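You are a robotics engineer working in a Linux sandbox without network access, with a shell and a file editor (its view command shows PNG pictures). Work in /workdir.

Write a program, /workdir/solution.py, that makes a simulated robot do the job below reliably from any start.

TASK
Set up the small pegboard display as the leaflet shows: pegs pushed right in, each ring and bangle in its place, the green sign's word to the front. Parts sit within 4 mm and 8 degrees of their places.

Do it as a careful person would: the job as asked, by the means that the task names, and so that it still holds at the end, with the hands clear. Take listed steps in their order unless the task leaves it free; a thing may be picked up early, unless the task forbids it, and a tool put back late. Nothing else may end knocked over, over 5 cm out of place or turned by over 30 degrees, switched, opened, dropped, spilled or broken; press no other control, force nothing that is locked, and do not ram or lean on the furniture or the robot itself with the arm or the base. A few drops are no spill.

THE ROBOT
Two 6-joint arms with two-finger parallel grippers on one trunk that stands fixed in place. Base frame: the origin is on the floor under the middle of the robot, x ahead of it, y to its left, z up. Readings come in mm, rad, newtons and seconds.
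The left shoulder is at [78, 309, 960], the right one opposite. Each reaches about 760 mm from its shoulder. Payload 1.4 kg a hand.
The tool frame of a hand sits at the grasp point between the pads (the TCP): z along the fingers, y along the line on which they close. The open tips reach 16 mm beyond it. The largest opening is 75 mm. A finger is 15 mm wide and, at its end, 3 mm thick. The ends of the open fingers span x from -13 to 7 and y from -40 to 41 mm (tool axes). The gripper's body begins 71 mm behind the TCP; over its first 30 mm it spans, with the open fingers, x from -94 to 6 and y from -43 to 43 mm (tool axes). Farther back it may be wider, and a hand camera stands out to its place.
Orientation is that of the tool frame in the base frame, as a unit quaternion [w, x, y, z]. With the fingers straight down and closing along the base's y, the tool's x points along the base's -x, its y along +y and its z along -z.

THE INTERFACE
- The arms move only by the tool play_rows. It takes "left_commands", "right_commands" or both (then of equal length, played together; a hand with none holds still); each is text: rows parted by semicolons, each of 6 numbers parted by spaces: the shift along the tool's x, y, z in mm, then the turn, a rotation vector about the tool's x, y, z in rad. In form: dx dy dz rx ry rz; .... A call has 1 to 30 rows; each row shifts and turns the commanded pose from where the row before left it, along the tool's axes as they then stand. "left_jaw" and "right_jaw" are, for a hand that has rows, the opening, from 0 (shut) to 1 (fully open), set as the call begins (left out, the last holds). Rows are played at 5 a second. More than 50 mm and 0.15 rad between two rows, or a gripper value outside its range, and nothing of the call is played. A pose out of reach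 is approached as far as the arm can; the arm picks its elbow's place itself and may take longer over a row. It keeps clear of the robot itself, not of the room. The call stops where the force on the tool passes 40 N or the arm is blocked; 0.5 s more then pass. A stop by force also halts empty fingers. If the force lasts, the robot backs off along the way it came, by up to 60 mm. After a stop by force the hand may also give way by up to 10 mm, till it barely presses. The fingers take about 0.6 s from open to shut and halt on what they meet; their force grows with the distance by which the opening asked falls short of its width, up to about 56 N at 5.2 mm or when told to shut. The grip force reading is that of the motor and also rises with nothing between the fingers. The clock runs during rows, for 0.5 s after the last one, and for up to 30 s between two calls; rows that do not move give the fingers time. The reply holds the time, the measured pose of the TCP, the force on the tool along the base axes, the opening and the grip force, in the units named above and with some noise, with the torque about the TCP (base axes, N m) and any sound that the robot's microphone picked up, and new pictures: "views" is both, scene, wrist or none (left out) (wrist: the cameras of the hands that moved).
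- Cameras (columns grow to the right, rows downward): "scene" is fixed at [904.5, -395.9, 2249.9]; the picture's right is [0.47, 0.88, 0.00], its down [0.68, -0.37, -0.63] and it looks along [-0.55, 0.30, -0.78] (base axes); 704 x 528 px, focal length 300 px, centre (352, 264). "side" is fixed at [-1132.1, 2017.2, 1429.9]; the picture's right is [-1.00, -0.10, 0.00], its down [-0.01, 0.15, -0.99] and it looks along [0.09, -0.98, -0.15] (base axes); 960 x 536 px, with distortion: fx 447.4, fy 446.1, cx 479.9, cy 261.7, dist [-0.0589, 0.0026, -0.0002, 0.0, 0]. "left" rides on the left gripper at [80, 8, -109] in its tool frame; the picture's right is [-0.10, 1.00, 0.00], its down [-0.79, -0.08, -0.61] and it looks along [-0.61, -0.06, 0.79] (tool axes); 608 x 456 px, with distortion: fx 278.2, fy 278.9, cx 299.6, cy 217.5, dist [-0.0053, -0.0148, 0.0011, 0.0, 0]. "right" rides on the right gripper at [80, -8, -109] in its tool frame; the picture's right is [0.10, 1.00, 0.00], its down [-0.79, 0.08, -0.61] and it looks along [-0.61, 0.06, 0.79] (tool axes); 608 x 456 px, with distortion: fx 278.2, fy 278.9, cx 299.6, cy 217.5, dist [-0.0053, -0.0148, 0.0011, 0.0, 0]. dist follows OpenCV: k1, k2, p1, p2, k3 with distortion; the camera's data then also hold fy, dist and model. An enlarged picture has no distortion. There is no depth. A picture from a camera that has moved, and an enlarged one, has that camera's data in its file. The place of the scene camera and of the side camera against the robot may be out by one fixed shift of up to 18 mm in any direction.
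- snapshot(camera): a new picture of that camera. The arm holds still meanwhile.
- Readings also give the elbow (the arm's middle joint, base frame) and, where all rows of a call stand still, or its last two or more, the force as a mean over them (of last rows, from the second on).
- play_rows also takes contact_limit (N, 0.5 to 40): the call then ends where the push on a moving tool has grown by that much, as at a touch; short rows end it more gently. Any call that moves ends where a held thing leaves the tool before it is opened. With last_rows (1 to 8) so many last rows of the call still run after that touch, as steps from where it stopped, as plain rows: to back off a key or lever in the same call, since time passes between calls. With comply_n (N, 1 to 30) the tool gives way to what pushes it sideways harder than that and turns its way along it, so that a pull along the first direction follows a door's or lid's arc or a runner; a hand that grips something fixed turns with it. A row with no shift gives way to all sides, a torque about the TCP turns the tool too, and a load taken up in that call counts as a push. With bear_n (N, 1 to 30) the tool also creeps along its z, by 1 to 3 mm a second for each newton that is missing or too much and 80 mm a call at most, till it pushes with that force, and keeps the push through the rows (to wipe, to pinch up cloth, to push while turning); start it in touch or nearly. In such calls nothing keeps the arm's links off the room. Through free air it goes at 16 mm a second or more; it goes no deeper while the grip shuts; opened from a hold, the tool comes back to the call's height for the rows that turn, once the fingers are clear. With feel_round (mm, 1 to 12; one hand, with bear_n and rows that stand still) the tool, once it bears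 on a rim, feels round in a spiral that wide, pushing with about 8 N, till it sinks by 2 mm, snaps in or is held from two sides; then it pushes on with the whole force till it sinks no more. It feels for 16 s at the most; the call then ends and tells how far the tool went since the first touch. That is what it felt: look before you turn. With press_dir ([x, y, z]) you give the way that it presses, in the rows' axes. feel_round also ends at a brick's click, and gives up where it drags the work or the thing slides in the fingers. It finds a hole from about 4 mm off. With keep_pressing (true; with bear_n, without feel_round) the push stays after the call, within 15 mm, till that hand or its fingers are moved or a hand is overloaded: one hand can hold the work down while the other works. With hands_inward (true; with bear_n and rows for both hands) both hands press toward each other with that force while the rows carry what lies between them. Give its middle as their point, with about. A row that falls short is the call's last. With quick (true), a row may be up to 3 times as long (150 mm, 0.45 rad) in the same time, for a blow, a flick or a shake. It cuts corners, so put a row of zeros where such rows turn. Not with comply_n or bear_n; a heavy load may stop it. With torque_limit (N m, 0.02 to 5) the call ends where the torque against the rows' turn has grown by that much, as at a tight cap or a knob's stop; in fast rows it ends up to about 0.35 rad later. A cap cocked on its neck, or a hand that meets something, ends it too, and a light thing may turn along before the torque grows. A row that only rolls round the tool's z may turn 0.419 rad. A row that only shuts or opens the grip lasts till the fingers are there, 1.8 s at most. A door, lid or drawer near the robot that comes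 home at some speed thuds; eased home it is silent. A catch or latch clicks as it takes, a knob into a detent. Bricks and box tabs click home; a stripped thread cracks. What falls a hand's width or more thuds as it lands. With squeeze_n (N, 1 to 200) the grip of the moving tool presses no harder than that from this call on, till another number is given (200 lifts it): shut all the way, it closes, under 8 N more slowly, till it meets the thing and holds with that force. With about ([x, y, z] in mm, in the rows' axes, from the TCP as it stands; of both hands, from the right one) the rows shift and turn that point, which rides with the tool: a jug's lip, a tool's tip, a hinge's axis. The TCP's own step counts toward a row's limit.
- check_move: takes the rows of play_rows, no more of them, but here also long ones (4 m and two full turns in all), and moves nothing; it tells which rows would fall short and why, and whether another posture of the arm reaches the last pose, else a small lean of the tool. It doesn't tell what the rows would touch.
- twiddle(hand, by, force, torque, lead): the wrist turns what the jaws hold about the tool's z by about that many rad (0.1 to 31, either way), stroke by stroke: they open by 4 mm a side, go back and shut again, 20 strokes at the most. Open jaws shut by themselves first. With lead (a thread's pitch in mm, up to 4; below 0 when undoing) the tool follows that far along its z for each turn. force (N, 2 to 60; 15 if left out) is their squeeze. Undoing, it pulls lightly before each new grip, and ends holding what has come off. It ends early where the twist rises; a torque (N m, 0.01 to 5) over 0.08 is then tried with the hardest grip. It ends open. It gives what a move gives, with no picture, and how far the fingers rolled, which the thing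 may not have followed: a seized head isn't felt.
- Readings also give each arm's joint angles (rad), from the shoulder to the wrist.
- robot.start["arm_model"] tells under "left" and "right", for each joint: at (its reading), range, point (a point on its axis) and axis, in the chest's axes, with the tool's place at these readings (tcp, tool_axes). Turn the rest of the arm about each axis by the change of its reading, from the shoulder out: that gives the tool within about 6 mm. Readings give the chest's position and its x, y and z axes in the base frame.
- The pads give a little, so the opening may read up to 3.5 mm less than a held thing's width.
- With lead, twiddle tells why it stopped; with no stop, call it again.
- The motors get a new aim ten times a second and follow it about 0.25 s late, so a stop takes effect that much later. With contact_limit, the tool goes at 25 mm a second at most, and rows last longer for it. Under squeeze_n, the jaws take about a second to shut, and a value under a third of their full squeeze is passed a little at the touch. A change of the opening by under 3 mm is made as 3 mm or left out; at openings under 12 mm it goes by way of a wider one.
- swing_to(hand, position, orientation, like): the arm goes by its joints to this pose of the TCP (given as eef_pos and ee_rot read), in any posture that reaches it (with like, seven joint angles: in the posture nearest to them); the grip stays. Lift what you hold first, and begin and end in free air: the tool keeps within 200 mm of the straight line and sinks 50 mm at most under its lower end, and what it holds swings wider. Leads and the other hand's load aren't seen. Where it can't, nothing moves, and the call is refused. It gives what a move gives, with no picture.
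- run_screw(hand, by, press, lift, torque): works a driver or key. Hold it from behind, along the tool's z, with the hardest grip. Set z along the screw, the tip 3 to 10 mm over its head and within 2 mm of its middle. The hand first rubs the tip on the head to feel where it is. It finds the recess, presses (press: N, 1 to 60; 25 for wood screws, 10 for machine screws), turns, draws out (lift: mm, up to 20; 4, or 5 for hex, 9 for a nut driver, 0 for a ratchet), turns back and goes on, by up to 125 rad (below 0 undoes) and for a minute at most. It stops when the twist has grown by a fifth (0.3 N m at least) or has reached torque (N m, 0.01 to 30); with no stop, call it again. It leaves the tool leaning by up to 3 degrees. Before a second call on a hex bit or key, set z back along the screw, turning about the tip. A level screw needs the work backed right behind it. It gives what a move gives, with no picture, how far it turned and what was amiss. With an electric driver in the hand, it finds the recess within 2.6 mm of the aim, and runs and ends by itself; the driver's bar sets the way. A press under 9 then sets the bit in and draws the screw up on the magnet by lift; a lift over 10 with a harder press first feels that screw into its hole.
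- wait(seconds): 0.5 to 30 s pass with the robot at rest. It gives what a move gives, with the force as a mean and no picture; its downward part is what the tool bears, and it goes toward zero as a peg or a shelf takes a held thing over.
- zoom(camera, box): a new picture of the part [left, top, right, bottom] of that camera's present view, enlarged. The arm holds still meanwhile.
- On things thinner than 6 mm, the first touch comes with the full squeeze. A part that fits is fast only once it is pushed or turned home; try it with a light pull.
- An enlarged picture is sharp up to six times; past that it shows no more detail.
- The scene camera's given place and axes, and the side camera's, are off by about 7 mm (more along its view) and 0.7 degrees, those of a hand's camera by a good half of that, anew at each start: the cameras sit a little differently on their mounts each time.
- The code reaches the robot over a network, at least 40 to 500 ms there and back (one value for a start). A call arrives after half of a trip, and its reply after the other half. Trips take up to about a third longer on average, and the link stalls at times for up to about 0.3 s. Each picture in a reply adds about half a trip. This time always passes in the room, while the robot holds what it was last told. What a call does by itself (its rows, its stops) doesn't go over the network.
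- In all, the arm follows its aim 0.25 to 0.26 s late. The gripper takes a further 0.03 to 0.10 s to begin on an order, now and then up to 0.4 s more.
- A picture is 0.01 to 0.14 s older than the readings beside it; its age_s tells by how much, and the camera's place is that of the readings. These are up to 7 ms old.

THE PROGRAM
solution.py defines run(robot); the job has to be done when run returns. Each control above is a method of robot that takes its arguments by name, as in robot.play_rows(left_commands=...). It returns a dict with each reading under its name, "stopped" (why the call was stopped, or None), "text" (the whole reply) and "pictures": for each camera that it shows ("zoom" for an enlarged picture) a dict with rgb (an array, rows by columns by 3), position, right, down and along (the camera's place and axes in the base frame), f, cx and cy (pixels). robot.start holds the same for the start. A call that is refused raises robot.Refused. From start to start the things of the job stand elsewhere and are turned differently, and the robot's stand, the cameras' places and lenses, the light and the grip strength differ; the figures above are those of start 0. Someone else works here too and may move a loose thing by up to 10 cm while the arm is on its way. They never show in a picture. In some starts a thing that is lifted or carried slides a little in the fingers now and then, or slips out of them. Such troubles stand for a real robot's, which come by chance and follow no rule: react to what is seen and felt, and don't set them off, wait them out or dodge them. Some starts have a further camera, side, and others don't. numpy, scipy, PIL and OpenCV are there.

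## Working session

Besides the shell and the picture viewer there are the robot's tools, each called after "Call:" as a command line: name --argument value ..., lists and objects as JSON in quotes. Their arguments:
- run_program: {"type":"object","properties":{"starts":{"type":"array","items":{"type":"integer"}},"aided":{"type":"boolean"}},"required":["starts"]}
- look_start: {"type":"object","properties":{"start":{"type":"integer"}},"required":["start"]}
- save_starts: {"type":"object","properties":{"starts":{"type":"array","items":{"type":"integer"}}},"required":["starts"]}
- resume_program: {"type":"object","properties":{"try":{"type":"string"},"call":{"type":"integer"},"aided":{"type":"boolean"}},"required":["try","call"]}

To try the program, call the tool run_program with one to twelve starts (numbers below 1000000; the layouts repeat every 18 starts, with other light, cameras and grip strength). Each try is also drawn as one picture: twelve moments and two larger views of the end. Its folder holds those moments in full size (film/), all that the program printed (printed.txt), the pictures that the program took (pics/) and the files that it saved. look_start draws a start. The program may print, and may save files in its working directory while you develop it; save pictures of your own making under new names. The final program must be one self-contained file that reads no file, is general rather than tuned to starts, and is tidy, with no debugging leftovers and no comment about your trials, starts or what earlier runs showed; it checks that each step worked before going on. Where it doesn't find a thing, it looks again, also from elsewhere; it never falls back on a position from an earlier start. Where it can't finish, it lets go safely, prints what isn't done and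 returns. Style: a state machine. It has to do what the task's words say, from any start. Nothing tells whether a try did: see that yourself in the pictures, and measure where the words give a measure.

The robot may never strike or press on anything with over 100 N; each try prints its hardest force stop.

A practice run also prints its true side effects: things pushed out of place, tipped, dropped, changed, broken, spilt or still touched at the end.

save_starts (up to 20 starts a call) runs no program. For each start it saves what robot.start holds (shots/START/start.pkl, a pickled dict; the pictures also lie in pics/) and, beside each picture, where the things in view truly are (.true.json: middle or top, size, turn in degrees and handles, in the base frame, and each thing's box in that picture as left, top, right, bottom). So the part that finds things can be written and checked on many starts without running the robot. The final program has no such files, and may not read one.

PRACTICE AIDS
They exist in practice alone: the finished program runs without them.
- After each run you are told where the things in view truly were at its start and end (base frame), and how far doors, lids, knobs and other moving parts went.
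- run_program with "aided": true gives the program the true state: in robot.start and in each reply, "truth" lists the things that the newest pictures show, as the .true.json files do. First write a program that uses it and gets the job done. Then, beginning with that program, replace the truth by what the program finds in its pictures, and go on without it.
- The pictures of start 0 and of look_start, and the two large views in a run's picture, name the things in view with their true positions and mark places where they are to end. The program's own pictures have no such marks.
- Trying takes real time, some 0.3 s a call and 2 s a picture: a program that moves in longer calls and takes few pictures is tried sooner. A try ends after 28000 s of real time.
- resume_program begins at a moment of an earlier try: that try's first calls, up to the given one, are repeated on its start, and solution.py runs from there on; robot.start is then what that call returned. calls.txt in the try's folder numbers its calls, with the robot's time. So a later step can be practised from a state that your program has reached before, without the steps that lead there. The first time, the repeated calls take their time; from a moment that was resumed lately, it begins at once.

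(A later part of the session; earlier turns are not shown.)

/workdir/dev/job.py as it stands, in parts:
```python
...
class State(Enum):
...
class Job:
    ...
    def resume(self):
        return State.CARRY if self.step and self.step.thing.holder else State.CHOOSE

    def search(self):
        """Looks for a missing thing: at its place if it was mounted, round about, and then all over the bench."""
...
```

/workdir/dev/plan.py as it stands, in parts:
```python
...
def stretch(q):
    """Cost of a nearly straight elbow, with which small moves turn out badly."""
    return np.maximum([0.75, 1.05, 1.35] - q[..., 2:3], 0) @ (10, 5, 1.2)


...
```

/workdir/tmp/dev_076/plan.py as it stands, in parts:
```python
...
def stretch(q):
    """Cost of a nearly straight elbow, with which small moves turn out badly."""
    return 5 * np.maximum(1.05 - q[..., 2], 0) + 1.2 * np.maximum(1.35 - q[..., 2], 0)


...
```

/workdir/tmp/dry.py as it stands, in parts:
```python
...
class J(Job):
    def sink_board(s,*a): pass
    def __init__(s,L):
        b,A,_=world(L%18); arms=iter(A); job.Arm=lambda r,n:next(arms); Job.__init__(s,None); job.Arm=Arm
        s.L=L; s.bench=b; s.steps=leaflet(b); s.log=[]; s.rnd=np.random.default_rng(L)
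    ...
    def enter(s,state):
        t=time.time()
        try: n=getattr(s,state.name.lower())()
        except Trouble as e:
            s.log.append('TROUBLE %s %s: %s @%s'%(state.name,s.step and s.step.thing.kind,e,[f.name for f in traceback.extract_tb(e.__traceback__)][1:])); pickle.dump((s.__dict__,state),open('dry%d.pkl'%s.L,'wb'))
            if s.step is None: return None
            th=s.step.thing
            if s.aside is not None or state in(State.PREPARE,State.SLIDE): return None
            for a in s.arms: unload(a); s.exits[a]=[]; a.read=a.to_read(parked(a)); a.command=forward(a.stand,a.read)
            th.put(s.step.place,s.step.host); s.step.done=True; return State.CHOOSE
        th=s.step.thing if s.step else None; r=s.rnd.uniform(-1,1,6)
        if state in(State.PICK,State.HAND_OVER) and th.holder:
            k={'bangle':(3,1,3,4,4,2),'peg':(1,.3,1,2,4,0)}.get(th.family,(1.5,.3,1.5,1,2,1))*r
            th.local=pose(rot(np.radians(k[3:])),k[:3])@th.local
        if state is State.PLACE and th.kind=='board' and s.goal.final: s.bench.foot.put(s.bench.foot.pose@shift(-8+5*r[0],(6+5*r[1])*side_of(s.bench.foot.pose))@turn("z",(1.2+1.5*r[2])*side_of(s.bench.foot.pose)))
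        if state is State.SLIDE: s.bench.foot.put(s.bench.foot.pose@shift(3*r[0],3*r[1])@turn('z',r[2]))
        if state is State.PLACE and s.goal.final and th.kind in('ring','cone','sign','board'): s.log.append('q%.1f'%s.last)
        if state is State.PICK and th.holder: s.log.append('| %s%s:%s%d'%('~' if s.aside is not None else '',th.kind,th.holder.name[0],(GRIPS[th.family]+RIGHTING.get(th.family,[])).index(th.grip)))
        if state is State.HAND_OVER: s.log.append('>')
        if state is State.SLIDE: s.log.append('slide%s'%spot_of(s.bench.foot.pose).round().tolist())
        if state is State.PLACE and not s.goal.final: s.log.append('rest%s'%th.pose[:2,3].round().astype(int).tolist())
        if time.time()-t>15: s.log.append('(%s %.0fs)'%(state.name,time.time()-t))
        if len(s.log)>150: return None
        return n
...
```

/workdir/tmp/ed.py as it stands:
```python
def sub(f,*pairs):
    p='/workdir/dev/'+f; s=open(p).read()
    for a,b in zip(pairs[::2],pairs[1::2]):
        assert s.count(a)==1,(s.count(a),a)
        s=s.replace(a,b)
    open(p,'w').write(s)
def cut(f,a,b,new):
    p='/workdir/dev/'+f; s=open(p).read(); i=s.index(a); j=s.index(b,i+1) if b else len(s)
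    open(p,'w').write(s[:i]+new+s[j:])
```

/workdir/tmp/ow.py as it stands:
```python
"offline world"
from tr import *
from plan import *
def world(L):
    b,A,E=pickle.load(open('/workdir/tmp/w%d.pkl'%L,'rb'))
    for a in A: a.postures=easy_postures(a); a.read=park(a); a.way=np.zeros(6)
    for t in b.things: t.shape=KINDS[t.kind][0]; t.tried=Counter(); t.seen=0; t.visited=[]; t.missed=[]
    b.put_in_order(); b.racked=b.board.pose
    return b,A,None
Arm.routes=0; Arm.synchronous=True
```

```bash
cd /workdir/tmp; export OMP_NUM_THREADS=1 OPENBLAS_NUM_THREADS=1; pkill -f dry.py; cat > e1.py <<'EOT'
from ed import *
sub('plan.py','''    return np.maximum([0.75, 1.05, 1.35] - q[..., 2:3], 0) @ (10, 5, 1.2)''','''    return 5 * np.maximum(1.05 - q[..., 2], 0) + 1.2 * np.maximum(1.35 - q[..., 2], 0)''')
EOT
python e1.py; python - <<'EOT'
s=open('dry.py').read()
s=s.replace("            if s.aside is not None or state in(State.PREPARE,State.SLIDE): return None\n","            s.trouble=e\n            if s.troubles[s.step]<3: return State.RECOVER\n            if s.aside is not None or state in(State.PREPARE,State.SLIDE): return None\n")
s=s.replace("    def sink_board(s,*a): pass\n","    def sink_board(s,*a): pass\n    def search(s): return s.resume()\n")
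open('dry.py','w').write(s)
EOT
(python dry.py 10 0 1 2 3 4 5 6 7 > dryA.txt 2>&1 &) ; (python dry.py 28 12 8 9 11 13 14 15 16 17 > dryB.txt 2>&1 &); sed -n '/^def free_spots/,$p' ../dev/plan.py
```

```text
def free_spots(thing, solids, foot):
    """Poses on the free mat, spread over the part of the bench that the arms reach."""
    way, height = (LYING, 9.0) if thing.kind == "peg" else (FLAT, KINDS[thing.kind][2][0][1])
    yaws = {"sign": (90, 65, 115, 0, 180), "shelf": (90, 45, 135, 0), "peg": (0,)}.get(thing.kind, (0,))
    grid = ground(230, 720, -460, 480, 14.0, TABLE + height).reshape(-1, 3)
    spots = []
    for yaw in yaws:
        balls = thing.balls(turn("z", yaw) @ way)
        free = least_distance(grid[:, None] + balls[:, :3], balls[:, 3], solids)
        ahead = Box(foot @ shift(x=-160), (110, 130, 100)).distance(grid) < 0
        cost = np.where(free > 9, 40 / np.maximum(free, 1) + ahead + np.linalg.norm(grid - thing.pose[:3, 3], axis=1) / 500, np.inf)
        for _ in range(100 // len(yaws)):
            k = int(np.argmin(cost))
            if np.isinf(cost[k]):
                break
            spots.append(moved(turn("z", yaw) @ way, grid[k]))
            cost[np.linalg.norm(grid - grid[k], axis=1) < 41] = np.inf
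    return sorted(spots, key=lambda T: T[1, 3])


# ---------------------------------------------------------------- where the foot has to stand

RIM = np.array([(x, y, 0) for x in np.linspace(-62.5, 62.5, 9) for y in np.linspace(-150, 150, 21)
                if abs(x) > 62 or abs(y) > 149])
# The cost of moving a thing aside, and the cost of taking it up from which on it counts as shut in.
BOTHER, SHUT_IN = {"sign": 2.5, "shelf": 2.0, "peg": 5.0}, 3.5


def spot_of(T):
    return np.array([T[0, 3], T[1, 3], yaw_of(T)])


def standing(spots):
    """Poses of the foot at spots (x, y, yaw in degrees)."""
    x, y, a = np.moveaxis(np.asarray(spots, float), -1, 0)
    c, s, o = np.cos(np.radians(a)), np.sin(np.radians(a)), 0 * a
    return np.stack([c, -s, o, x, s, c, o, y, o, o, o + 1, o + TABLE + 17, o, o, o, o + 1], -1).reshape(a.shape + (4, 4))


def spot_gap(a, b):
    return np.r_[b[:2] - a[:2], (b[2] - a[2] + 180) % 360 - 180]


def sweep(a, b):
    """Spots on the straight way from a to b, both included."""
    way = spot_gap(a, b)
    return a + np.linspace(0, way, int(max(np.linalg.norm(way[:2]) / 8, abs(way[2]) / 3)) + 2)


def drifted(F):
    """Where the foot may get to while the board is worked into its slot."""
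    return F @ shift(-11, 8 * side_of(F)) @ turn("z", 1.5 * side_of(F))


def display(bench, F):
    """The things in the leaflet's order, each with its place when the foot stands at F."""
    B = F @ SEAT
    return ([(bench.board, B)] + [(peg, B @ peg_place(hole)) for peg, hole in zip(bench.all("peg"), PEG_HOLES)]
            + [(bench.shelf, B @ SHELF_PLACE)]
            + [(cone, B @ SHELF_PLACE @ T) for cone, T in zip(bench.all("cone"), RECESSES)]
            + [(ring, B @ SHELF_PLACE @ T @ RING_PLACE) for ring, T in zip(bench.all("ring"), RECESSES)]
            + [(t, B @ bangle_place(t.kind)) for t in bench.all("bangle")] + [(bench.sign, B @ SIGN_PLACE)])


def board_grips(bench, arm):
    """The grips by which an arm has the board, or can lift it from its rack, or else can take it over."""
    if bench.board.holder is arm:
        return [bench.board.held_by()]
    costs = rate(arm, GRIPS["board"], lying(bench.board), []).min(1)
    lifting = [g for g, cost in zip(GRIPS["board"], costs) if g.picks and np.isfinite(cost)]
    return lifting if lifting and not bench.board.holder else [g for g in GRIPS["board"] if not g.picks]


def later(bench, feet, thing, gone=()):
    """The solids that will be there when a thing's turn comes, for some poses that the foot may then have."""
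    earlier = bench.things[:bench.things.index(thing)]
    mounted = [(t, T) for F in feet for t, T in [(bench.foot, F)] + display(bench, F) if t in earlier]
    return [s for t, T in mounted for s in t.solids(T)] + bench.solids(thing, *earlier, *gone)


def taking(bench, arms, F, thing, gone=()):
    """Cost of taking a thing up when its turn comes, if the board is put into the foot at F."""
    solids = later(bench, [F, drifted(F)], thing, gone)
    return min(rate(arm, source(bench, thing)[1], lying(thing), solids).min() for arm in arms)


def awkwardness(bench, arms, F, gone=()):
    """Cost of building the display with the foot at F: for the parts that are hard to mount and those it shuts in."""
    total, loose = 0.0, bench.things[2:]
    hard = [bench.board, bench.shelf, *bench.all("cone"), *bench.all("ring"), bench.all("bangle")[-1], bench.sign]
    for thing in hard[::-1]:
        grips, users, feet = [g for g in GRIPS[thing.family] if g.places], arms, [F, drifted(F)]
        if thing is bench.board:
            users, feet = [arm for arm in arms if arm.sign == side_of(F)], [F]
            grips = board_grips(bench, users[0])
        costs = []
        for S in feet:
            station, solids = destination(thing, dict(display(bench, S))[thing], S @ SEAT), later(bench, [S], thing, loose)
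            costs.append(min(rate(arm, grips, station, solids).min() for arm in users))
        total += max(costs) * {"board": 1.0, "sign": 1.0, "cone": 0.3, "ring": 0.3}.get(thing.kind, 0.6)
        if np.isinf(total):
            return total
    for thing in loose:
        if thing not in gone and Box(F, FOOT.half).distance(thing.pose[:3, 3]) < 130:
            total += BOTHER.get(thing.kind, 1.2) * np.clip((taking(bench, arms, F, thing, gone) - 1.5) / (SHUT_IN - 1.5), 0, 1)
    return total


def reach_costs(bench, lead, spots):
    """For many spots of the foot: how near sign, board, cone and shelf are to the limits of the arms' reach."""
    total, F = np.zeros(len(spots)), standing(spots[0])
    for thing, T, grips, users in (
            (bench.sign, SIGN_PLACE, GRIPS["sign"], [lead]), (bench.board, FLAT, board_grips(bench, lead), [lead]),
            (bench.all("cone")[0], SHELF_PLACE @ RECESSES[lead.sign > 0], GRIPS["cone"][:2], [lead]),
            (bench.shelf, SHELF_PLACE, GRIPS["shelf"], [lead, lead.other])):
        station, left = destination(thing, F @ SEAT @ T, F @ SEAT), np.isfinite(total)
        grips = [g for g in grips if g.places]
        tools = station.poses[None] @ np.array([g.pose for g in grips])[:, None]
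        stops = (standing(spots[left]) @ inv(F))[:, None, None, None] @ station.stops(tools)[[0, 1, -2, -1]]
        costs = []
        for arm in users:
            q = arm.solve(stops)
            room = slack(q - arm.offset).min(1) - 0.04
            cost = 0.12 / np.abs(room) + stretch(q[:, 0]) + station.costs + np.array([[g.cost] for g in grips])
            costs.append(np.where(room > 0, cost, np.inf).min((1, 2), initial=np.inf))
        total[left] += np.min(costs, 0)
    return total


def in_the_way(bench, gaps, margin, gone=()):
    """Cost of clearing each of many ways of the foot, and which ways each thing blocks.

    gaps tells the distances of the ways from a list of solids."""
    fixed = gaps([bench.rack, bench.cradle] + bench.clutter[:1] + bench.board.solids())
    cost = np.where(fixed > margin - 4, 6 / np.maximum(fixed, 1), np.inf)
    blockers = {}
    for thing in bench.things[2:]:
        if thing not in gone:
            gap = gaps(thing.solids())
            blockers[thing] = gap < margin
            cost += np.where(gap < margin, BOTHER.get(thing.kind, 1.2), 0.3 * (gap < 20))
    return cost, blockers


def rim_gaps(ways):
    """Gives the least distances from some solids that the foot has on each of some ways of spots."""
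    T = standing(ways)
    points = (RIM @ np.swapaxes(T[..., :3, :3], -1, -2) + T[..., None, :3, 3] - 11 * UP).reshape(len(ways), -1, 3)
    return lambda solids: least_distance(points, np.zeros(points.shape[1]), solids)


def slide_gaps(start, goals):
    return rim_gaps(start + (goals - start)[:, None] * np.linspace(0.15, 1, 7)[:, None])


def turning_place(bench, here):
    """The best spot for turning the foot round, and the things that are in the way of that."""
    spots = np.array([(x, y, here[2]) for x in np.arange(500, 680, 6.0) for y in here[1] + np.arange(-150, 151, 10.0)])
    middles, slides = standing(spots)[:, None, :3, 3] - 11 * UP, slide_gaps(here, spots)

    def gaps(solids):
        return np.minimum(slides(solids), np.min([s.distance(middles)[:, 0] for s in solids], 0) - np.hypot(62.5, 150))

    cost, blockers = in_the_way(bench, gaps, 12)
    cost += np.linalg.norm(spots[:, :2] - here[:2], axis=1) / 150 + np.abs(spots[:, 0] - 560) / 60
    k = int(np.argmin(cost))
    if np.isinf(cost[k]):
        raise Trouble("there is no room to turn the foot round")
    return spots[k], [t for t in blockers if blockers[t][k]]


def foot_plan(bench, lead, reluctance):
    """The spots through which to slide the foot so that an arm can take the lead in building the display.

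    There are none if sliding gains less than the reluctance; where no place will do, the result is None."""
    arms, start = [lead, lead.other], spot_of(bench.foot.pose)
    corners, gone = [], []
    if abs(start[2]) > 75:
        centre, gone = turning_place(bench, start)
        start = np.r_[centre[:2], 24.0 * lead.sign]
        corners = [centre, start]
    goals = np.array([(x, y, a * lead.sign) for x in np.arange(476, 680, 8.0) for y in start[1] + np.arange(-135, 136, 15.0)
                      for a in np.arange(-4, 45, 4.0) if side_of(turn("z", a * lead.sign)) == lead.sign])
    reach = np.concatenate([reach_costs(bench, lead, part) for part in np.array_split(goals, 20)])
    if np.isinf(reach).all():
        return None
    goals, reach = goals[np.isfinite(reach)], reach[np.isfinite(reach)]
    cost, blockers = in_the_way(bench, slide_gaps(start, goals), 10, gone)
    cost += np.linalg.norm((goals - start) / [150, 150, 60], axis=1)
    best, promise = (np.inf if corners else awkwardness(bench, arms, bench.foot.pose) - reluctance, []), cost + reach
    for _ in range(45):
        if np.isinf(promise.min(initial=np.inf)):
            break
        k = int(np.argmin(promise))
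        moved_off = gone + [t for t in blockers if blockers[t][k]]
        total = cost[k] + awkwardness(bench, arms, standing(goals[k]), moved_off)
        best = min(best, (total, corners + [goals[k]]), key=lambda b: b[0])
        # The next trials go elsewhere, the more so the worse this one is.
        nearness = np.exp(-np.sum(((goals - goals[k]) / [14, 28, 6]) ** 2, 1))
        promise += nearness * (0.3 + (min(total - best[0], 3) if np.isfinite(total) else 3))
        promise[k] = np.inf
    return best[1] if np.isfinite(best[0]) else None


def stroke(bench, arms, way):
    """The arm and grip that slide the foot farthest along a way of spots, and how many of the spots that takes."""
    solids, grips, feet = bench.solids(bench.foot), GRIPS["foot"], standing(way)
    best = (np.inf, None, None, 0)
    for arm in [a for a in arms if not any(t.holder is a for t in bench.things)]:
        starts = rate(arm, grips, Station(feet[0], [0 * UP]), solids)[:, 0]
        for grip, cost in zip(grips, starts):
            if np.isinf(cost):
                continue
            tools = feet @ grip.pose
            q = arm.solve(np.array([tools, shift(z=26) @ tools, shift(z=58) @ tools]))
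            room = arm.room(q).min(0)
            good = (room > 0.04) & (arm.clearance(q, solids, grip.opening).min(0) > 4)
            good[1:] &= np.abs(np.diff(q[0], axis=0)).max(1) < 0.25
            n = int(np.argmin(np.r_[good, False]))
            if n > 1:
                cost += 0.08 / room[:n].min() + (2 + 5 * (1 - n / len(way))) * (n < len(way))
                best = min(best, (cost, arm, grip, n), key=lambda b: b[0])
    return best[1:]
```

```bash
cd /workdir; ps aux | grep dry.py | grep -v grep | head; echo; grep -c . tmp/dryA.txt tmp/dryB.txt; grep -n -i "trouble\|Traceback\|Error" tmp/dryA.txt tmp/dryB.txt | head -30; tail -5 tmp/dryA.txt; tail -5 tmp/dryB.txt
```

```text
tmp/dryA.txt:8
tmp/dryB.txt:8
tmp/dryA.txt:2:   TROUBLE PICK purple: no hand can take the purple @['pick'] 
tmp/dryA.txt:3:   TROUBLE PICK purple: no hand can take the purple @['pick'] 
tmp/dryA.txt:4:   TROUBLE PICK purple: no hand can take the purple @['pick'] 
tmp/dryA.txt:5:   TROUBLE PICK purple: no hand can take the purple @['pick'] [69, 24] 18s 163MB
tmp/dryB.txt:2:   TROUBLE PICK purple: no hand can take the purple @['pick'] 
tmp/dryB.txt:3:   TROUBLE PICK purple: no hand can take the purple @['pick'] 
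tmp/dryB.txt:4:   TROUBLE PICK purple: no hand can take the purple @['pick'] 
tmp/dryB.txt:5:   TROUBLE PICK purple: no hand can take the purple @['pick'] [69, 24] 18s 161MB
   TROUBLE PICK purple: no hand can take the purple @['pick'] 
   TROUBLE PICK purple: no hand can take the purple @['pick'] [69, 24] 18s 163MB
L0 ~shelf:l2[398,254] ~sign:l3[678,366] slide[531,95,32] board:l2 q1.5 shelf:l5 > cone:r6[454,2] cone:l3 q1.6 cone:r8[356,212] cone:l0 q1.4 ring:r8[356,198] ring:l0 q1.4 ring:r8[356,198] ring:l0 q1.2 orange:r6 teal:r0 pink:r0 purple:r9 sign:l3 q1.2 [611, 259] 98s 187MB
L1 slide[506,76,28] board:l2 q1.5 shelf:r11 > cone:r7[300,240] cone:l1 q1.7 cone:r7[300,240] cone:l0 q1.4 ring:r8[244,226] ring:l0 q1.4 ring:r8[244,226] ring:l0 q1.4 orange:l3 teal:r0 pink:l3 purple:l4 sign:l3 q1.3 [566, 247] 104s 224MB
L2 board:l3 q1.2 shelf:r6 > cone:l2 q1.5 cone:r6[258,142] cone:l1 q1.4 ring:r0 q1.2 ring:r7[272,128] ring:l0 q1.1 orange:l3 teal:r0 pink:r0 purple:r5[328,-110] purple:l3 sign:l4 q1 [539, 238] 85s 224MB
   TROUBLE PICK purple: no hand can take the purple @['pick'] 
   TROUBLE PICK purple: no hand can take the purple @['pick'] [69, 24] 18s 161MB
L12 ~sign:l2[622,478] ~cone:r6[370,156] ~cone:r6[496,-166] slide[571,104,135] slide[532,103,32] board:l2 q1.4 shelf:l10 > cone:l2 q1.6 cone:r7[342,212] cone:l1 q1.5 ring:r8[328,156] ring:l0 q1.5 ring:r9[314,156] ring:l0 q1.3 orange:r2 teal:r0 pink:l3 purple:r9 sign:l3 q1.3 [628, 262] 109s 225MB
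L8 ~cone:l10[230,128] ~cone:r7[622,-194] slide[533,74,27] board:l2 q1.4 shelf:l6 > cone:l2 q1.5 cone:r6[244,184] cone:l1 q1.4 ring:r7[244,170] ring:l0 q1.4 ring:r8[244,170] ring:l0 q1.2 orange:r6 teal:r6 pink:l3 purple:l4 sign:l22 q1 [589, 253] 120s 227MB
L9 slide[487,-45,9] board:l3 q1.2 shelf:r7 > cone:r7[328,212] cone:l2 q1.5 cone:r2 q1.8 ring:r0 q1.5 ring:r7[300,128] ring:l0 q1.1 orange:r5 teal:r0 pink:r0 purple:r2[370,-208] purple:l4 sign:l4 q1.1 [549, 241] 88s 227MB
```

```bash
cd /workdir; cat dev/job.py
```

```text
from act import *
from collections import Counter
from contextlib import suppress
from enum import Enum, auto
from itertools import product
#BEGIN


# ---------------------------------------------------------------- the job

SURVEY = {
    "right": [[-0.34, -0.23, 2.52, 0.54, 0.75, 1.67], [0.59, 0.58, 1.29, 0.74, 1.14, 1.46],
              [1.01, 0.34, 1.33, 1.12, 1.49, 0.37], [0.29, 0.54, 1.17, 1.2, 1.81, -0.19],
              [0.88, 0.69, 0.84, 1.11, 1.96, -1.36], [0.56, 0.32, 1.38, 1.26, 2.06, -1.69],
              [1.35, -0.16, 2.02, 1.26, 2.31, -1.6], [1.34, -0.8, 2.34, 0.92, 2.13, -1.59],
              [1.1, 0.21, 2.22, 0.79, 2.3, -1.15], [1.24, 0.33, 2.3, -0.3, 2.42, -1.72],
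              [0.72, 0.09, 2.54, -0.3, 2.03, -1.58], [0.4, -0.3, 2.2, 0.6, 1.57, 0.0]],
    "left": [[0.39, -0.24, 2.05, 0.85, 2.32, -1.57], [0.22, 0.09, 1.68, 1.29, 2.26, -1.71],
             [-0.62, 0.72, 0.9, 0.99, 1.86, -1.77], [-0.85, 0.55, 1.0, 1.27, 1.69, 0.12],
             [-0.16, 0.28, 1.16, 1.33, 1.53, 0.3], [-1.4, 0.34, 1.31, 1.33, 1.03, 1.41],
             [-0.87, 0.57, 1.12, 0.8, 1.27, 1.72], [-1.3, 0.21, 1.67, 1.27, 0.93, 1.53],
             [-1.12, 0.48, 2.11, -0.05, 0.72, 1.59], [-1.4, 0.1, 2.35, -0.2, 1.0, 1.3],
             [-1.32, -0.5, 2.25, 1.13, 0.77, 1.6], [-0.7, -0.5, 2.0, 0.9, 1.57, 0.0]]}
# Until the bench has been seen, the arms keep out of where low things, the board and the leaflet may stand.
UNSEEN = [Box(shift(665, 0, 750), (535, 1000, 50)), Box(shift(515, 325, 845), (315, 175, 145)),
          Box(shift(885, 0, 840), (315, 1000, 140))]
PATIENCE = 8
# For things that are lowered into place: the heights (mm) at which they are centred, and the push (N) that seats them.
DESCENTS = {"shelf": ((6, 1.5, -1), 0), "ring": ((19, 9, 1.5), 2), "cone": ((7, 2.5, -0.5), 1), "bangle": ((3, 0), 0)}
# The pegs droop, which brings what stands on them forward; so it is nudged toward the board (mm) before it is let go.
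NUDGES = {"shelf": 3.5, "cone": 2.0}
# By how many millimetres and degrees a thing may be off at the first go.
LIMITS = {"peg": (2.0, 6.5), "ring": (2.8, 5.5), "cone": (3.2, 4.5), "bangle": (2.6, 6.5)}


def parked(arm):
    return np.array([0.6 * arm.sign, -0.6, 1.9, 1.2, np.pi / 2, 0])


class Goal:
    """Where a thing is to go: its final pose on another thing, or a pose at which it rests on the bench."""

    def __init__(self, thing, host, local):
        self.thing, self.host, self.local, self.final = thing, host, local, host is not None
        self.placed, self.done, self.allowance = False, False, np.zeros(3)
        self.picks = self.misses = self.pushes = 0

    @property
    def place(self):
        return self.local if self.host is None else self.host.pose @ self.local

    def station(self, board):
        return destination(self.thing, self.place, board) if self.final else lying(self.thing, self.place)

    def aim(self, tool):
        """The shift off its place with which the thing is let go, in the axes of what it goes on.

        A bangle tends toward the side of the camera."""
        if not self.final:
            return np.zeros(3)
        R = self.host.pose[:3, :3]
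        if self.thing.family == "bangle":
            return R @ (self.allowance * [1, 1, 0] + [0.7, -1.6 * R[:, 1] @ tool[:3, 0], 0])
        return R @ [1.0 * (self.thing.kind == "shelf"), 0, 0]

    def misfit(self):
        """Distance (mm) and angle (degrees) of the thing from its place."""
        off = inv(self.place) @ self.thing.pose
        if isinstance(self.thing.shape, Turned):
            angle = np.degrees(np.arccos(min(abs(off[2, 2]) if self.thing.shape.bore else off[2, 2], 1)))
        else:
            angle = min(np.degrees(np.linalg.norm(log((off @ like)[:3, :3]))) for like in self.thing.likes())
        return np.linalg.norm(off[:3, 3]), angle

    def wants_push(self, at_end):
        """Whether a peg stands proud, or a cone is due to be pushed back from where it has crept on the sloping shelf."""
        if self.thing.kind == "peg":
            return self.pushes < 2 and (self.thing.local - self.local)[0, 3] < -1.6
        return self.thing.kind == "cone" and at_end and not self.pushes

    def sits(self, leniency):
        """Whether the thing is in its place; with a leniency of 1 the limits are nearly those of the task."""
        limits = np.array(LIMITS.get(self.thing.family, (2.8, 6.5)))
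        return bool(np.all(self.misfit() < limits + min(leniency, 1) * ((3.8, 7.8) - limits)))


def leaflet(bench):
    """The steps of the leaflet in their order."""
    board = bench.board
    return ([Goal(board, bench.foot, SEAT)]
            + [Goal(peg, board, peg_place(hole)) for peg, hole in zip(bench.all("peg"), PEG_HOLES)]
            + [Goal(bench.shelf, board, SHELF_PLACE)]
            + [Goal(cone, bench.shelf, recess) for cone, recess in zip(bench.all("cone"), RECESSES)]
            + [Goal(ring, cone, RING_PLACE) for ring, cone in zip(bench.all("ring"), bench.all("cone"))]
            + [Goal(bangle, board, bangle_place(bangle.kind)) for bangle in bench.all("bangle")]
            + [Goal(bench.sign, board, SIGN_PLACE)])


class State(Enum):
    SURVEY = auto()
    PREPARE = auto()
    SLIDE = auto()
    CHOOSE = auto()
    PICK = auto()
    CARRY = auto()
    HAND_OVER = auto()
    PLACE = auto()
    PRESS = auto()
    CHECK = auto()
    RECOVER = auto()
    SEARCH = auto()
    INSPECT = auto()
    TIDY = auto()
    FINISH = auto()


class Job:
    """The state machine. Each state is the method of its name and returns the next state."""

    def __init__(self, robot):
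        self.arms = left, right = [Arm(robot, "left"), Arm(robot, "right")]
        left.other, right.other = right, left
        self.bench, self.steps, self.untidy = None, [], []
        self.step = self.goal = self.like = self.meeting = self.viewer = self.trouble = self.missing = None
        self.corners, self.course, self.aside, self.prepared, self.inspected, self.slides = None, [], None, False, False, 0
        self.exits, self.troubles, self.visits = {left: [], right: []}, Counter(), Counter()

    def run(self, state=State.SURVEY):
        while state is not None:
            state = self.enter(state)

    def enter(self, state):
        self.visits[self.step] += 1
        if self.visits[self.step] > 15 * PATIENCE:
            state = State.FINISH
        try:
            return getattr(self, state.name.lower())()
        except Trouble as trouble:
            print("%s: %s" % (state.name.lower(), trouble))
            self.trouble = trouble
            return None if state is State.FINISH else State.RECOVER

    # ------------------------------------------------------------ helpers of the states

    def withdraw(self, arm):
        """Backs out of a tight place by the way that was noted on coming in."""
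        exits, self.exits[arm] = self.exits[arm], []
        for T, then in zip(exits, exits[1:] + exits[-1:]):
            move(arm, T)
            if len(arm.load) and np.linalg.norm((then - T)[:2, 3]) > 10:
                arm.settle(T, (0, 0, 10), 1.5, 10.0, tries=5)

    def park(self, arm):
        self.withdraw(arm)
        if np.abs(arm.q - parked(arm)).max() > 0.15:
            arm.go(parked(arm), self.bench.solids())

    def travel(self, arm, goal):
        """Takes an arm, with what it holds, by a free way to a pose or posture."""
        held = next((t for t in self.bench.things if t.holder is arm), None)
        self.withdraw(arm)
        if not any(t.holder is arm.other for t in self.bench.things):
            self.park(arm.other)
        if held is self.bench.board:
            arm.go(goal, self.bench.solids(), 20.0, upright=held.local[:3, 2])
        else:
            arm.go(goal, self.bench.solids(), 35.0)

    def stand_by(self, arm):
        """Takes the board that an arm holds out of the way."""
        q = upright_postures(arm, self.bench.board.held_by(), [340 * arm.sign])
        if len(q):
            self.travel(arm, q[np.argmax(np.minimum(100 * arm.room(q), arm.clearance(q, self.bench.solids())))])

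    def planned_board(self):
        """The pose that the board has or will have in the foot."""
        if self.bench.board.carrier is self.bench.foot:
            return self.bench.board.pose
        return (standing(self.corners[-1]) if self.corners else self.bench.foot.pose) @ SEAT

    def step_of(self, thing):
        return next(step for step in self.steps if step.thing is thing)

    def transfer(self, ease=0.0):
        """The planner for the thing in turn; if that is only being moved aside, it plans ahead for its real turn."""
        bench, thing, B = self.bench, self.step.thing, self.planned_board()
        if self.aside is None:
            return Transfer(bench, self.arms, thing, self.step.station(B), ease=ease)
        F = B @ inv(SEAT)
        feet = [F] if bench.board.carrier is bench.foot else [F, drifted(F)]
        T = dict(display(bench, F))[thing]
        return Transfer(bench, self.arms, thing, destination(thing, T, B), later(bench, feet, thing), ease)

    def approach(self, arm, thing, grip, station, like):
        """Brings the open hand round a thing, looking at it on the way; tells whether it had stayed in its place."""
        self.withdraw(arm)
        arm.escape(self.bench.solids())
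        arm.grip(grip.opening, rows=2)
        seen = thing is self.missing
        for hover in (1, 0):
            before, stops = thing.pose, station().backed(station().poses[like] @ grip.pose)
            if hover:
                self.travel(arm, stops[hover])
                viewer = self.watcher(arm, thing, before, -0.2) if thing is self.bench.board else arm
            else:
                move(arm, stops[hover])
            self.exits[arm] = list(stops[1:])
            shows = (track if hover else sight)(self.bench, thing, [picture(viewer, around(thing, 40 if hover else 15))])
            seen = seen or shows
            if shows is False or not (hover or seen):
                raise Lost(thing)
            if np.linalg.norm(thing.pose[:3, 3] - before[:3, 3]) > 7:
                return False
        tool = station().poses[like] @ grip.pose
        self.exits[arm] = list(station().backed(tool))
        back = unit(self.exits[arm][0][:3, 3] - tool[:3, 3])
        thing.missed.append(tool)
        if thing.kind == "foot":
            close_in(arm, moved(tool, 8 * back), back)
            move(arm, tool, 4.0, learn=0)
        else:
            close_in(arm, tool, back)
        return True

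    def point_at(self, thing, station, grips):
        """Brings an empty hand before a mounted thing that is to be pushed; returns the arm and the grip for that."""
        costs = np.array([rate(arm, grips, station, self.bench.solids(thing), 0.7) for arm in self.arms])
        if np.isinf(costs.min()):
            raise Trouble("no hand gets at the %s" % thing.kind)
        side, way, like = np.unravel_index(costs.argmin(), costs.shape)
        arm, hovers = self.arms[side], list(station.backed(station.poses[like] @ grips[way].pose))
        self.withdraw(arm)
        arm.grip(grips[way].opening, rows=4)
        self.travel(arm, hovers[1])
        self.exits[arm] = hovers
        return arm, grips[way]

    def inspect_hand(self, thing):
        """Measures how a thing sits in the hand. The board is too near the hand's camera for that."""
        view = picture(thing.holder, around(thing, 10))
        if not holds(thing.holder, thing.grip):
            raise Lost(thing)
        if thing is not self.bench.board:
            track(self.bench, thing, [view])
        bear(self.bench, thing)

    def view_from(self, point, direction, distance, screens):
        """Brings the camera of an empty hand to see a point from about a direction; returns that arm."""
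        free = [arm for arm in self.arms if not any(t.holder is arm for t in self.bench.things)]
        free.sort(key=lambda arm: np.linalg.norm(arm.base[:3, 3] - point - distance * unit(direction)))
        for hiding, arm in product((screens, []), free):
            q = vantage(arm, point, direction, distance, self.bench.solids(), hiding)
            if q is not None:
                self.travel(arm, q)
                return arm
        raise Trouble("no camera gets the view that is needed")

    def watcher(self, arm, thing, T, slant=0.4):
        """Brings the other hand's camera to face the board or the sign at T, which an arm's own camera sees only edge-on."""
        other, tall = arm.other, thing is self.bench.board
        front = T[:3, 0] * np.sign(T[:3, 0] @ (other.base - T)[:3, 3])
        direction = front + slant * other.sign * np.cross(front, UP) + (0.5 if tall else 0.1) * UP
        q = vantage(other, apply(T, (0, 0, -60 if tall else -30)), direction, 290.0, self.bench.solids(), [])
        if q is None:
            raise Trouble("the other hand cannot see the %s" % thing.kind)
        self.withdraw(other)
        other.go(q, self.bench.solids())
        return other

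    def observe(self, viewer, goal, again=False):
        """Measures a thing near its place and the thing that it goes on, both in one picture; tells whether it shows."""
        thing, host, bench = goal.thing, goal.host, self.bench
        points = np.vstack([around(thing, 8), apply(goal.place, CORNERS * (thing.shape.half + 8))])
        if host is bench.board:
            span = [9, 135, 90] if thing is bench.sign else [9, 55, 55]
            points = np.vstack([points, apply(host.pose, CORNERS * span + goal.local[:3, 3] * [0, 1, 1])])
        if host in bench.riders(bench.shelf):
            points = np.vstack([points, around(bench.shelf, 4)])
        view = picture(viewer, points)
        if thing.holder and not holds(thing.holder, thing.grip):
            raise Lost(thing)
        for bearer in (bench.board, bench.shelf):
            if host in bench.riders(bearer)[1:]:
                track(bench, bearer, [view])
        # From above, and past the ring in the hand, a cone shows only that it is there, not how it stands.
        topped = thing.kind == "ring" and thing.holder and host is not None
        if host is not None and not (topped and again):
            local = host.local
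            if track(bench, host, [view]) is False:
                raise Lost(host)
            host.local = local if topped else host.local
        shows = track(bench, thing, [view])
        if thing.holder and shows is False and (goal.final or thing.failures < 2):
            raise Lost(thing)
        return shows

    # ------------------------------------------------------------ the states

    def survey(self):
        left, right = self.arms
        rounds, views = self.troubles[None], []
        if not rounds:
            left.follow([left.q - [0, 0.3, 0, 0, 0, 0]])
        left.go(parked(left), UNSEEN)
        for arm in (right, left):
            for q in SURVEY[arm.name]:
                # Each further round looks from somewhat other places.
                others = q + np.random.default_rng(rounds).normal(0, 0.12 * (rounds > 0), (40, 6))
< truncated lines 309-448 >
....travel(giver, posture)
        self.inspect_hand(thing)
        tool = thing.pose @ like @ grip.pose
        taker.grip(grip.opening, rows=2)
        self.travel(taker, tool @ shift(z=-55))
        self.exits[taker] = [tool @ shift(z=-55)]
        if thing is not bench.board and not track(bench, thing, [picture(taker, around(thing, 10))]):
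            raise Lost(thing)
        tool = thing.pose @ like @ grip.pose
        close_in(taker, tool, -tool[:3, 2], 1.0)
        taker.grip(0)
        if not holds(taker, grip):
            taker.grip(grip.opening)
            raise Trouble("the other hand misses the %s" % thing.kind)
        opening, self.exits[taker] = thing.grip.opening, []
        attach(bench, thing, thing.pose @ like, taker, grip)
        unload(giver)
        taker.rest()
        giver.grip(opening)
        self.exits[giver] = [giver.pose @ shift(z=-55)]
        self.park(giver)
        return State.CARRY

    def place(self):
        bench, goal, thing = self.bench, self.goal, self.goal.thing
        arm = thing.holder

        def station():
            return goal.station(self.planned_board())

        def stops():
            return [moved(station().poses[self.like] @ inv(thing.local), d) for d in station().way]

        self.travel(arm, stops()[1])
        viewer = self.watcher(arm, thing, goal.place) if goal.final and thing.kind in ("board", "sign") else arm
        planned = thing.local
        self.observe(viewer, goal)
        if differ(planned, thing.local, 10, 10):
            raise Trouble("the %s has shifted in the hand" % thing.kind)
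        self.exits[arm], first = stops()[1:], goal.place
        move(arm, stops()[0])
        for _ in range(3):
            self.observe(viewer, goal, True)
            if differ(first, goal.place, 9, 180):
                raise Trouble("the place of the %s has moved" % thing.kind)
            if np.linalg.norm(thing.pose[:3, 3] - (stops()[0] @ thing.local)[:3, 3]) < 4.0:
                break
            arm.settle(stops()[0], thing.local[:3, 3], 1.5, 30.0)
        self.exits[arm] = stops()
        place = moved(station().poses[self.like], goal.aim(arm.pose))
        if goal.final and thing is bench.board:
            seat_board(arm, thing, place)
            self.sink_board(arm, viewer, goal)
        elif goal.final and thing is bench.sign:
            seat_sign(arm, thing, place)
            self.centre_sign(arm, viewer, goal)
        elif goal.final and thing.kind == "peg":
            seat_peg(bench, arm, thing, lambda: station().poses[self.like])
        else:
            lower(arm, thing, place, *DESCENTS[thing.family] if goal.final else ())
        if goal.final and thing.kind in NUDGES:
            move(arm, moved(place @ inv(thing.local), NUDGES[thing.kind] * bench.board.pose[:3, 0] - UP), 3.0, learn=0)
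        unload(arm)
        arm.rest()
        if thing.kind in LEANS and not goal.final:
            thing.put(shift(*apply(thing.pose, thing.shape.z[0] * UP)[:2], TABLE - thing.shape.z[0]))
        else:
            thing.put(goal.place if goal.final and thing.kind != "peg" else thing.pose, goal.host)
        goal.placed, self.inspected, self.viewer = True, False, viewer
        self.exits[arm] = list(station().backed(arm.pose))
        arm.grip(thing.grip.opening)
        if goal.final and thing.kind == "peg":
            return State.PRESS
        self.withdraw(arm)
        if goal.final:
            return State.CHECK
        self.viewer = None
        if self.observe(arm, goal) is False:
            raise Lost(thing)
        return State.CHOOSE

    def press(self):
        """Pushes a peg right in, with the hand that has just had it if there is one."""
        bench, step, arm = self.bench, self.step, self.viewer
        if arm is None or not self.exits[arm]:
            arm = self.point_at(step.thing, step.station(bench.board.pose), PRESSING)[0]
            self.observe(arm, step)
        press_peg(bench, arm, step.thing, step.place, min(1.5 * step.misses, 4))
        step.thing.put(step.place, step.host)
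        self.withdraw(arm)
        self.viewer, self.inspected = arm, False
        return State.CHECK

    def sink_board(self, arm, viewer, goal):
        """Sees to it that the board is so deep in the slot that it can be let go."""
        board, foot = goal.thing, goal.host
        for last in (False, False, True):
            if (board.pose - goal.place)[2, 3] < 20:
                # A board that is in the slot has drawn the foot along.
                foot.put(standing(spot_of(board.pose @ inv(SEAT))))
            self.observe(viewer, goal)
            height = (board.pose - goal.place)[2, 3]
            if last or not 4 < height < 24:
                break
            rock_down(arm, board, goal.place)
        if differ(board.pose, goal.place, 13, 4):
            raise Trouble("the board has not gone into the slot")

    def centre_sign(self, arm, viewer, goal):
        """Slides the sign along the board's edge to the middle and presses it down."""
        sign = goal.thing
        for _ in range(3):
            self.observe(viewer, goal)
            off = (inv(goal.place) @ sign.pose)[:3, 3]
            if off[2] > 7:
                raise Trouble("the sign does not straddle the board")
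            if abs(off[1]) < 1.0:
                break
            axes = goal.place[:3, :3].T
            arm.settle(moved(goal.place @ inv(sign.local), UP), sign.local[:3, 3], 0.7, 40.0, axes * [[0.3], [1], [0.3]], 6)
        arm.forces = {"press": (sign.local[:3, 3], -3 * UP)}
        arm.rest()

    def check(self):
        """Measures whether a thing that has been let go sits in its place.

        Cones and rings show that only from the front, and a lean toward the camera only in a second look from aside."""
        step, thing, viewer, self.viewer = self.step, self.step.thing, self.viewer, None
        side, stacked = (-1) ** self.troubles[step], thing.kind in ("cone", "ring")
        if viewer is None or stacked or not self.observe(viewer, step):
            if not self.observe(self.facing(step, 0.5 * side), step):
                raise Lost(thing)
        if stacked and not step.sits(step.misses / 4):
            self.observe(self.facing(step, -1.2 * side), step)
        step.done = step.sits(step.misses / 4) or step.misses >= 6
        for seated in [s for s in self.steps if s.thing.kind == "cone" and s.done and s.sits(1)]:
            # The recess tells better than the picture how a cone stands in it.
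            seated.thing.put(seated.place @ shift(NUDGES["cone"] / 2), seated.host)
        return State.CHOOSE if step.done else self.redo(step)

    def facing(self, step, slant):
        """Brings a camera in front of the place of a step; returns its arm."""
        point = apply(step.place, -36 * UP * (step.thing.kind == "peg"))
        direction = self.planned_board()[:3, :3] @ (-1, slant, 0.6)
        return self.view_from(point, direction, 220.0, self.bench.screens(step.thing, step.host))

    def redo(self, step):
        print("the %s is off by %.1f mm and %.0f degrees" % (step.thing.kind, *step.misfit()))
        self.step, step.done, step.misses = step, False, step.misses + 1
        step.placed = step.thing.kind == "peg" and step.misfit()[0] < 13
        step.allowance = np.clip(step.allowance - 0.6 * (inv(step.host.pose) @ step.thing.pose - step.local)[:3, 3], -3, 3)
        return State.PRESS if step.placed else State.CHOOSE

    def inspect(self):
        """Measures all mounted parts with both cameras at once; those that seem amiss are checked again."""
        bench, board, seen = self.bench, self.bench.board, {}
        self.step = None
        for arm in self.arms:
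            self.park(arm)
        for arm in self.arms:
            direction = board.pose[:3, :3] @ (-1, 0.55 * arm.sign, 0.4)
            q = vantage(arm, apply(board.pose, (-30, 0, 15)), direction, 290.0, bench.solids(), TRUNK)
            if q is not None:
                arm.go(q, bench.solids())
                if not track(bench, board, [picture(arm, around(board, 10))]):
                    raise Lost(board)
                seen[arm] = board.pose
        for step in [s for s in self.steps[1:] if s.done and seen]:
            for thing in [step.host] * (step.thing.kind == "ring") + [step.thing]:
                if step.thing.kind != "cone":
                    views = [picture(arm, around(thing, 14)).corrected(board.pose @ inv(B)) for arm, B in seen.items()]
                    shows = track(bench, thing, views)
            if shows is False or not step.sits(0.6):
                step.done, step.misses = False, max(step.misses, 3)
        self.inspected = True
        return State.CHOOSE

    def tidy(self):
        """Pushes the next thing that stands too far forward toward the board; a cone takes the shelf along."""
        bench = self.bench
        step = self.step = self.untidy.pop(0)
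        step.pushes += 1
        if step.thing.kind == "peg":
            step.misses = max(step.misses, 1)
            return State.PRESS
        arm, grip = self.point_at(step.thing, Station(step.place, [11 * step.place[:3, 0]], BACK), SHOVING)
        if not self.observe(arm, self.step_of(bench.shelf)):
            raise Lost(bench.shelf)
        move(arm, self.exits[arm][0])
        self.inspected = False
        gap = 1 + (SHELF_PLACE - bench.shelf.local)[0, 3]
        shove(arm, step.place @ grip.pose, (10 + gap) * step.place[:3, 0])
        bench.shelf.local = moved(bench.shelf.local, [gap, 0, 0])
        step.thing.put(step.place @ shift(1.5), step.host)
        self.withdraw(arm)
        return State.CHOOSE

    def recover(self):
        """Backs out, and goes on from where things now are."""
        self.troubles[self.step] += 1
        if self.troubles[self.step] > PATIENCE:
            return State.FINISH
        if self.bench is None:
            return State.SURVEY
        for thing in [t for t in self.bench.things if t.holder]:
            arm, thing.failures = thing.holder, thing.failures + 1
            arm.forces.pop("press", None)
            arm.rest(2)
            if not holds(arm, thing.grip):
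                self.let_go(thing)
                step, self.trouble = self.step_of(thing), Lost(thing)
                if step.misfit()[0] < 20:
                    thing.put(step.place, step.host)
                    step.placed = True
        for arm in self.arms:
            self.withdraw(arm)
        self.viewer = None
        if self.bench.board.holder and differ(self.bench.foot.pose, standing(self.course[-1]), 12, 4):
            self.prepared, self.corners = False, None
        if isinstance(self.trouble, Lost) and not self.trouble.thing.holder:
            self.missing = self.trouble.thing
            return State.SEARCH
        return self.resume()

    def resume(self):
        return State.CARRY if self.step and self.step.thing.holder else State.CHOOSE

    def search(self):
        """Looks for a missing thing: at its place if it was mounted, round about, and then all over the bench."""
        bench, self.untidy, self.inspected = self.bench, [], False
        thing = bench.board if self.missing is bench.board.carrier else self.missing
        if thing.carrier is not None and self.still_mounted(thing):
            return self.resume()
        here = np.r_[thing.pose[:2, 3], TABLE + KINDS[thing.kind][2][0][1]]
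        rise, distance = (0.4, 330.0) if thing is bench.board else (1.0, 260.0)
        near = tuple(here[[0, 0, 1, 1]] + np.array([-1, 1, -1, 1]) * (130 + thing.shape.half.max()))
        close = [(here, direction) for direction in ((-0.3, 0, rise), (-0.6, -0.7, rise), (-0.6, 0.7, rise))]
        wide = [(np.array([x, y, TABLE]), (-0.3, -y / 600, 1)) for y in (-330, -110, 110, 330) for x in (300, 600)]
        views = []
        for area, lookouts in ((near, close), (BENCH, wide)):
            for point, direction in lookouts:
                with suppress(Trouble):
                    views.append(picture(self.view_from(point, direction, distance, bench.screens(thing))))
            if views and relocate(bench, thing, views, area):
                break
        else:
            raise Lost(thing)
        for step in self.steps:
            if step.thing is thing and thing.carrier is None:
                step.placed = step.done = False
        if thing is bench.foot and bench.board.carrier is not thing:
            self.prepared, self.corners = False, None
        self.missing = next((t for t in bench.riders(thing)[1:] if thing.carrier is None and not track(bench, t, views)), None)
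        if self.missing is None:
            self.missing = thing
            return self.resume()
        return State.SEARCH

    def still_mounted(self, thing):
        """Looks from the front whether a thing is at its place after all."""
        bench = self.bench
        bearers = [t for t in (bench.board, bench.shelf, *bench.all("cone")) if thing in bench.riders(t)[1:]]
        for side in (0.1, -0.6, 0.6):
            with suppress(Trouble):
                direction = self.planned_board()[:3, :3] @ (-1, side, 0.5)
                arm = self.view_from(thing.pose[:3, 3], direction, 290.0, bench.screens(thing, *bearers))
                shows = [track(bench, t, [picture(arm, around(t, 25))]) for t in bearers + [thing]]
                if shows[-1]:
                    return True
        return False

    def finish(self):
        """Sets down whatever is still held, takes the hands away and tells what is left undone."""
        for thing in [t for t in (self.bench.things if self.bench else []) if t.holder]:
            self.let_go(thing)
        for arm in self.arms if self.bench else []:
            with suppress(Trouble):
                self.park(arm)
        for step in self.steps:
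            if not (step.done and step.sits(1)):
                print("not done: the %s is not in its place" % step.thing.kind)

    def let_go(self, thing):
        """Opens the hand that has had a thing; unless it is empty, that is done at a free place on the bench."""
        arm = thing.holder
        if arm.gap > 3:
            with suppress(Trouble):
                self.put_down(thing)
        thing.put(thing.pose)
        unload(arm)
        arm.grip(thing.grip.opening)

    def put_down(self, thing):
        bench, arm = self.bench, thing.holder
        places = [bench.racked] if thing is bench.board else free_spots(thing, bench.solids(), bench.foot.pose)
        rests = Station([T @ thing.likes() for T in places], [42 * UP])
        costs = rate(arm, [thing.held_by()], rests, bench.solids(), 1.2)[0]
        if np.isfinite(costs.min(initial=np.inf)):
            self.travel(arm, moved(rests.poses[costs.argmin()] @ inv(thing.local), 42 * UP))
            lower(arm, thing, rests.poses[costs.argmin()])
            self.exits[arm] = list(rests.backed(arm.pose))


def run(robot):
    Job(robot).run()
```

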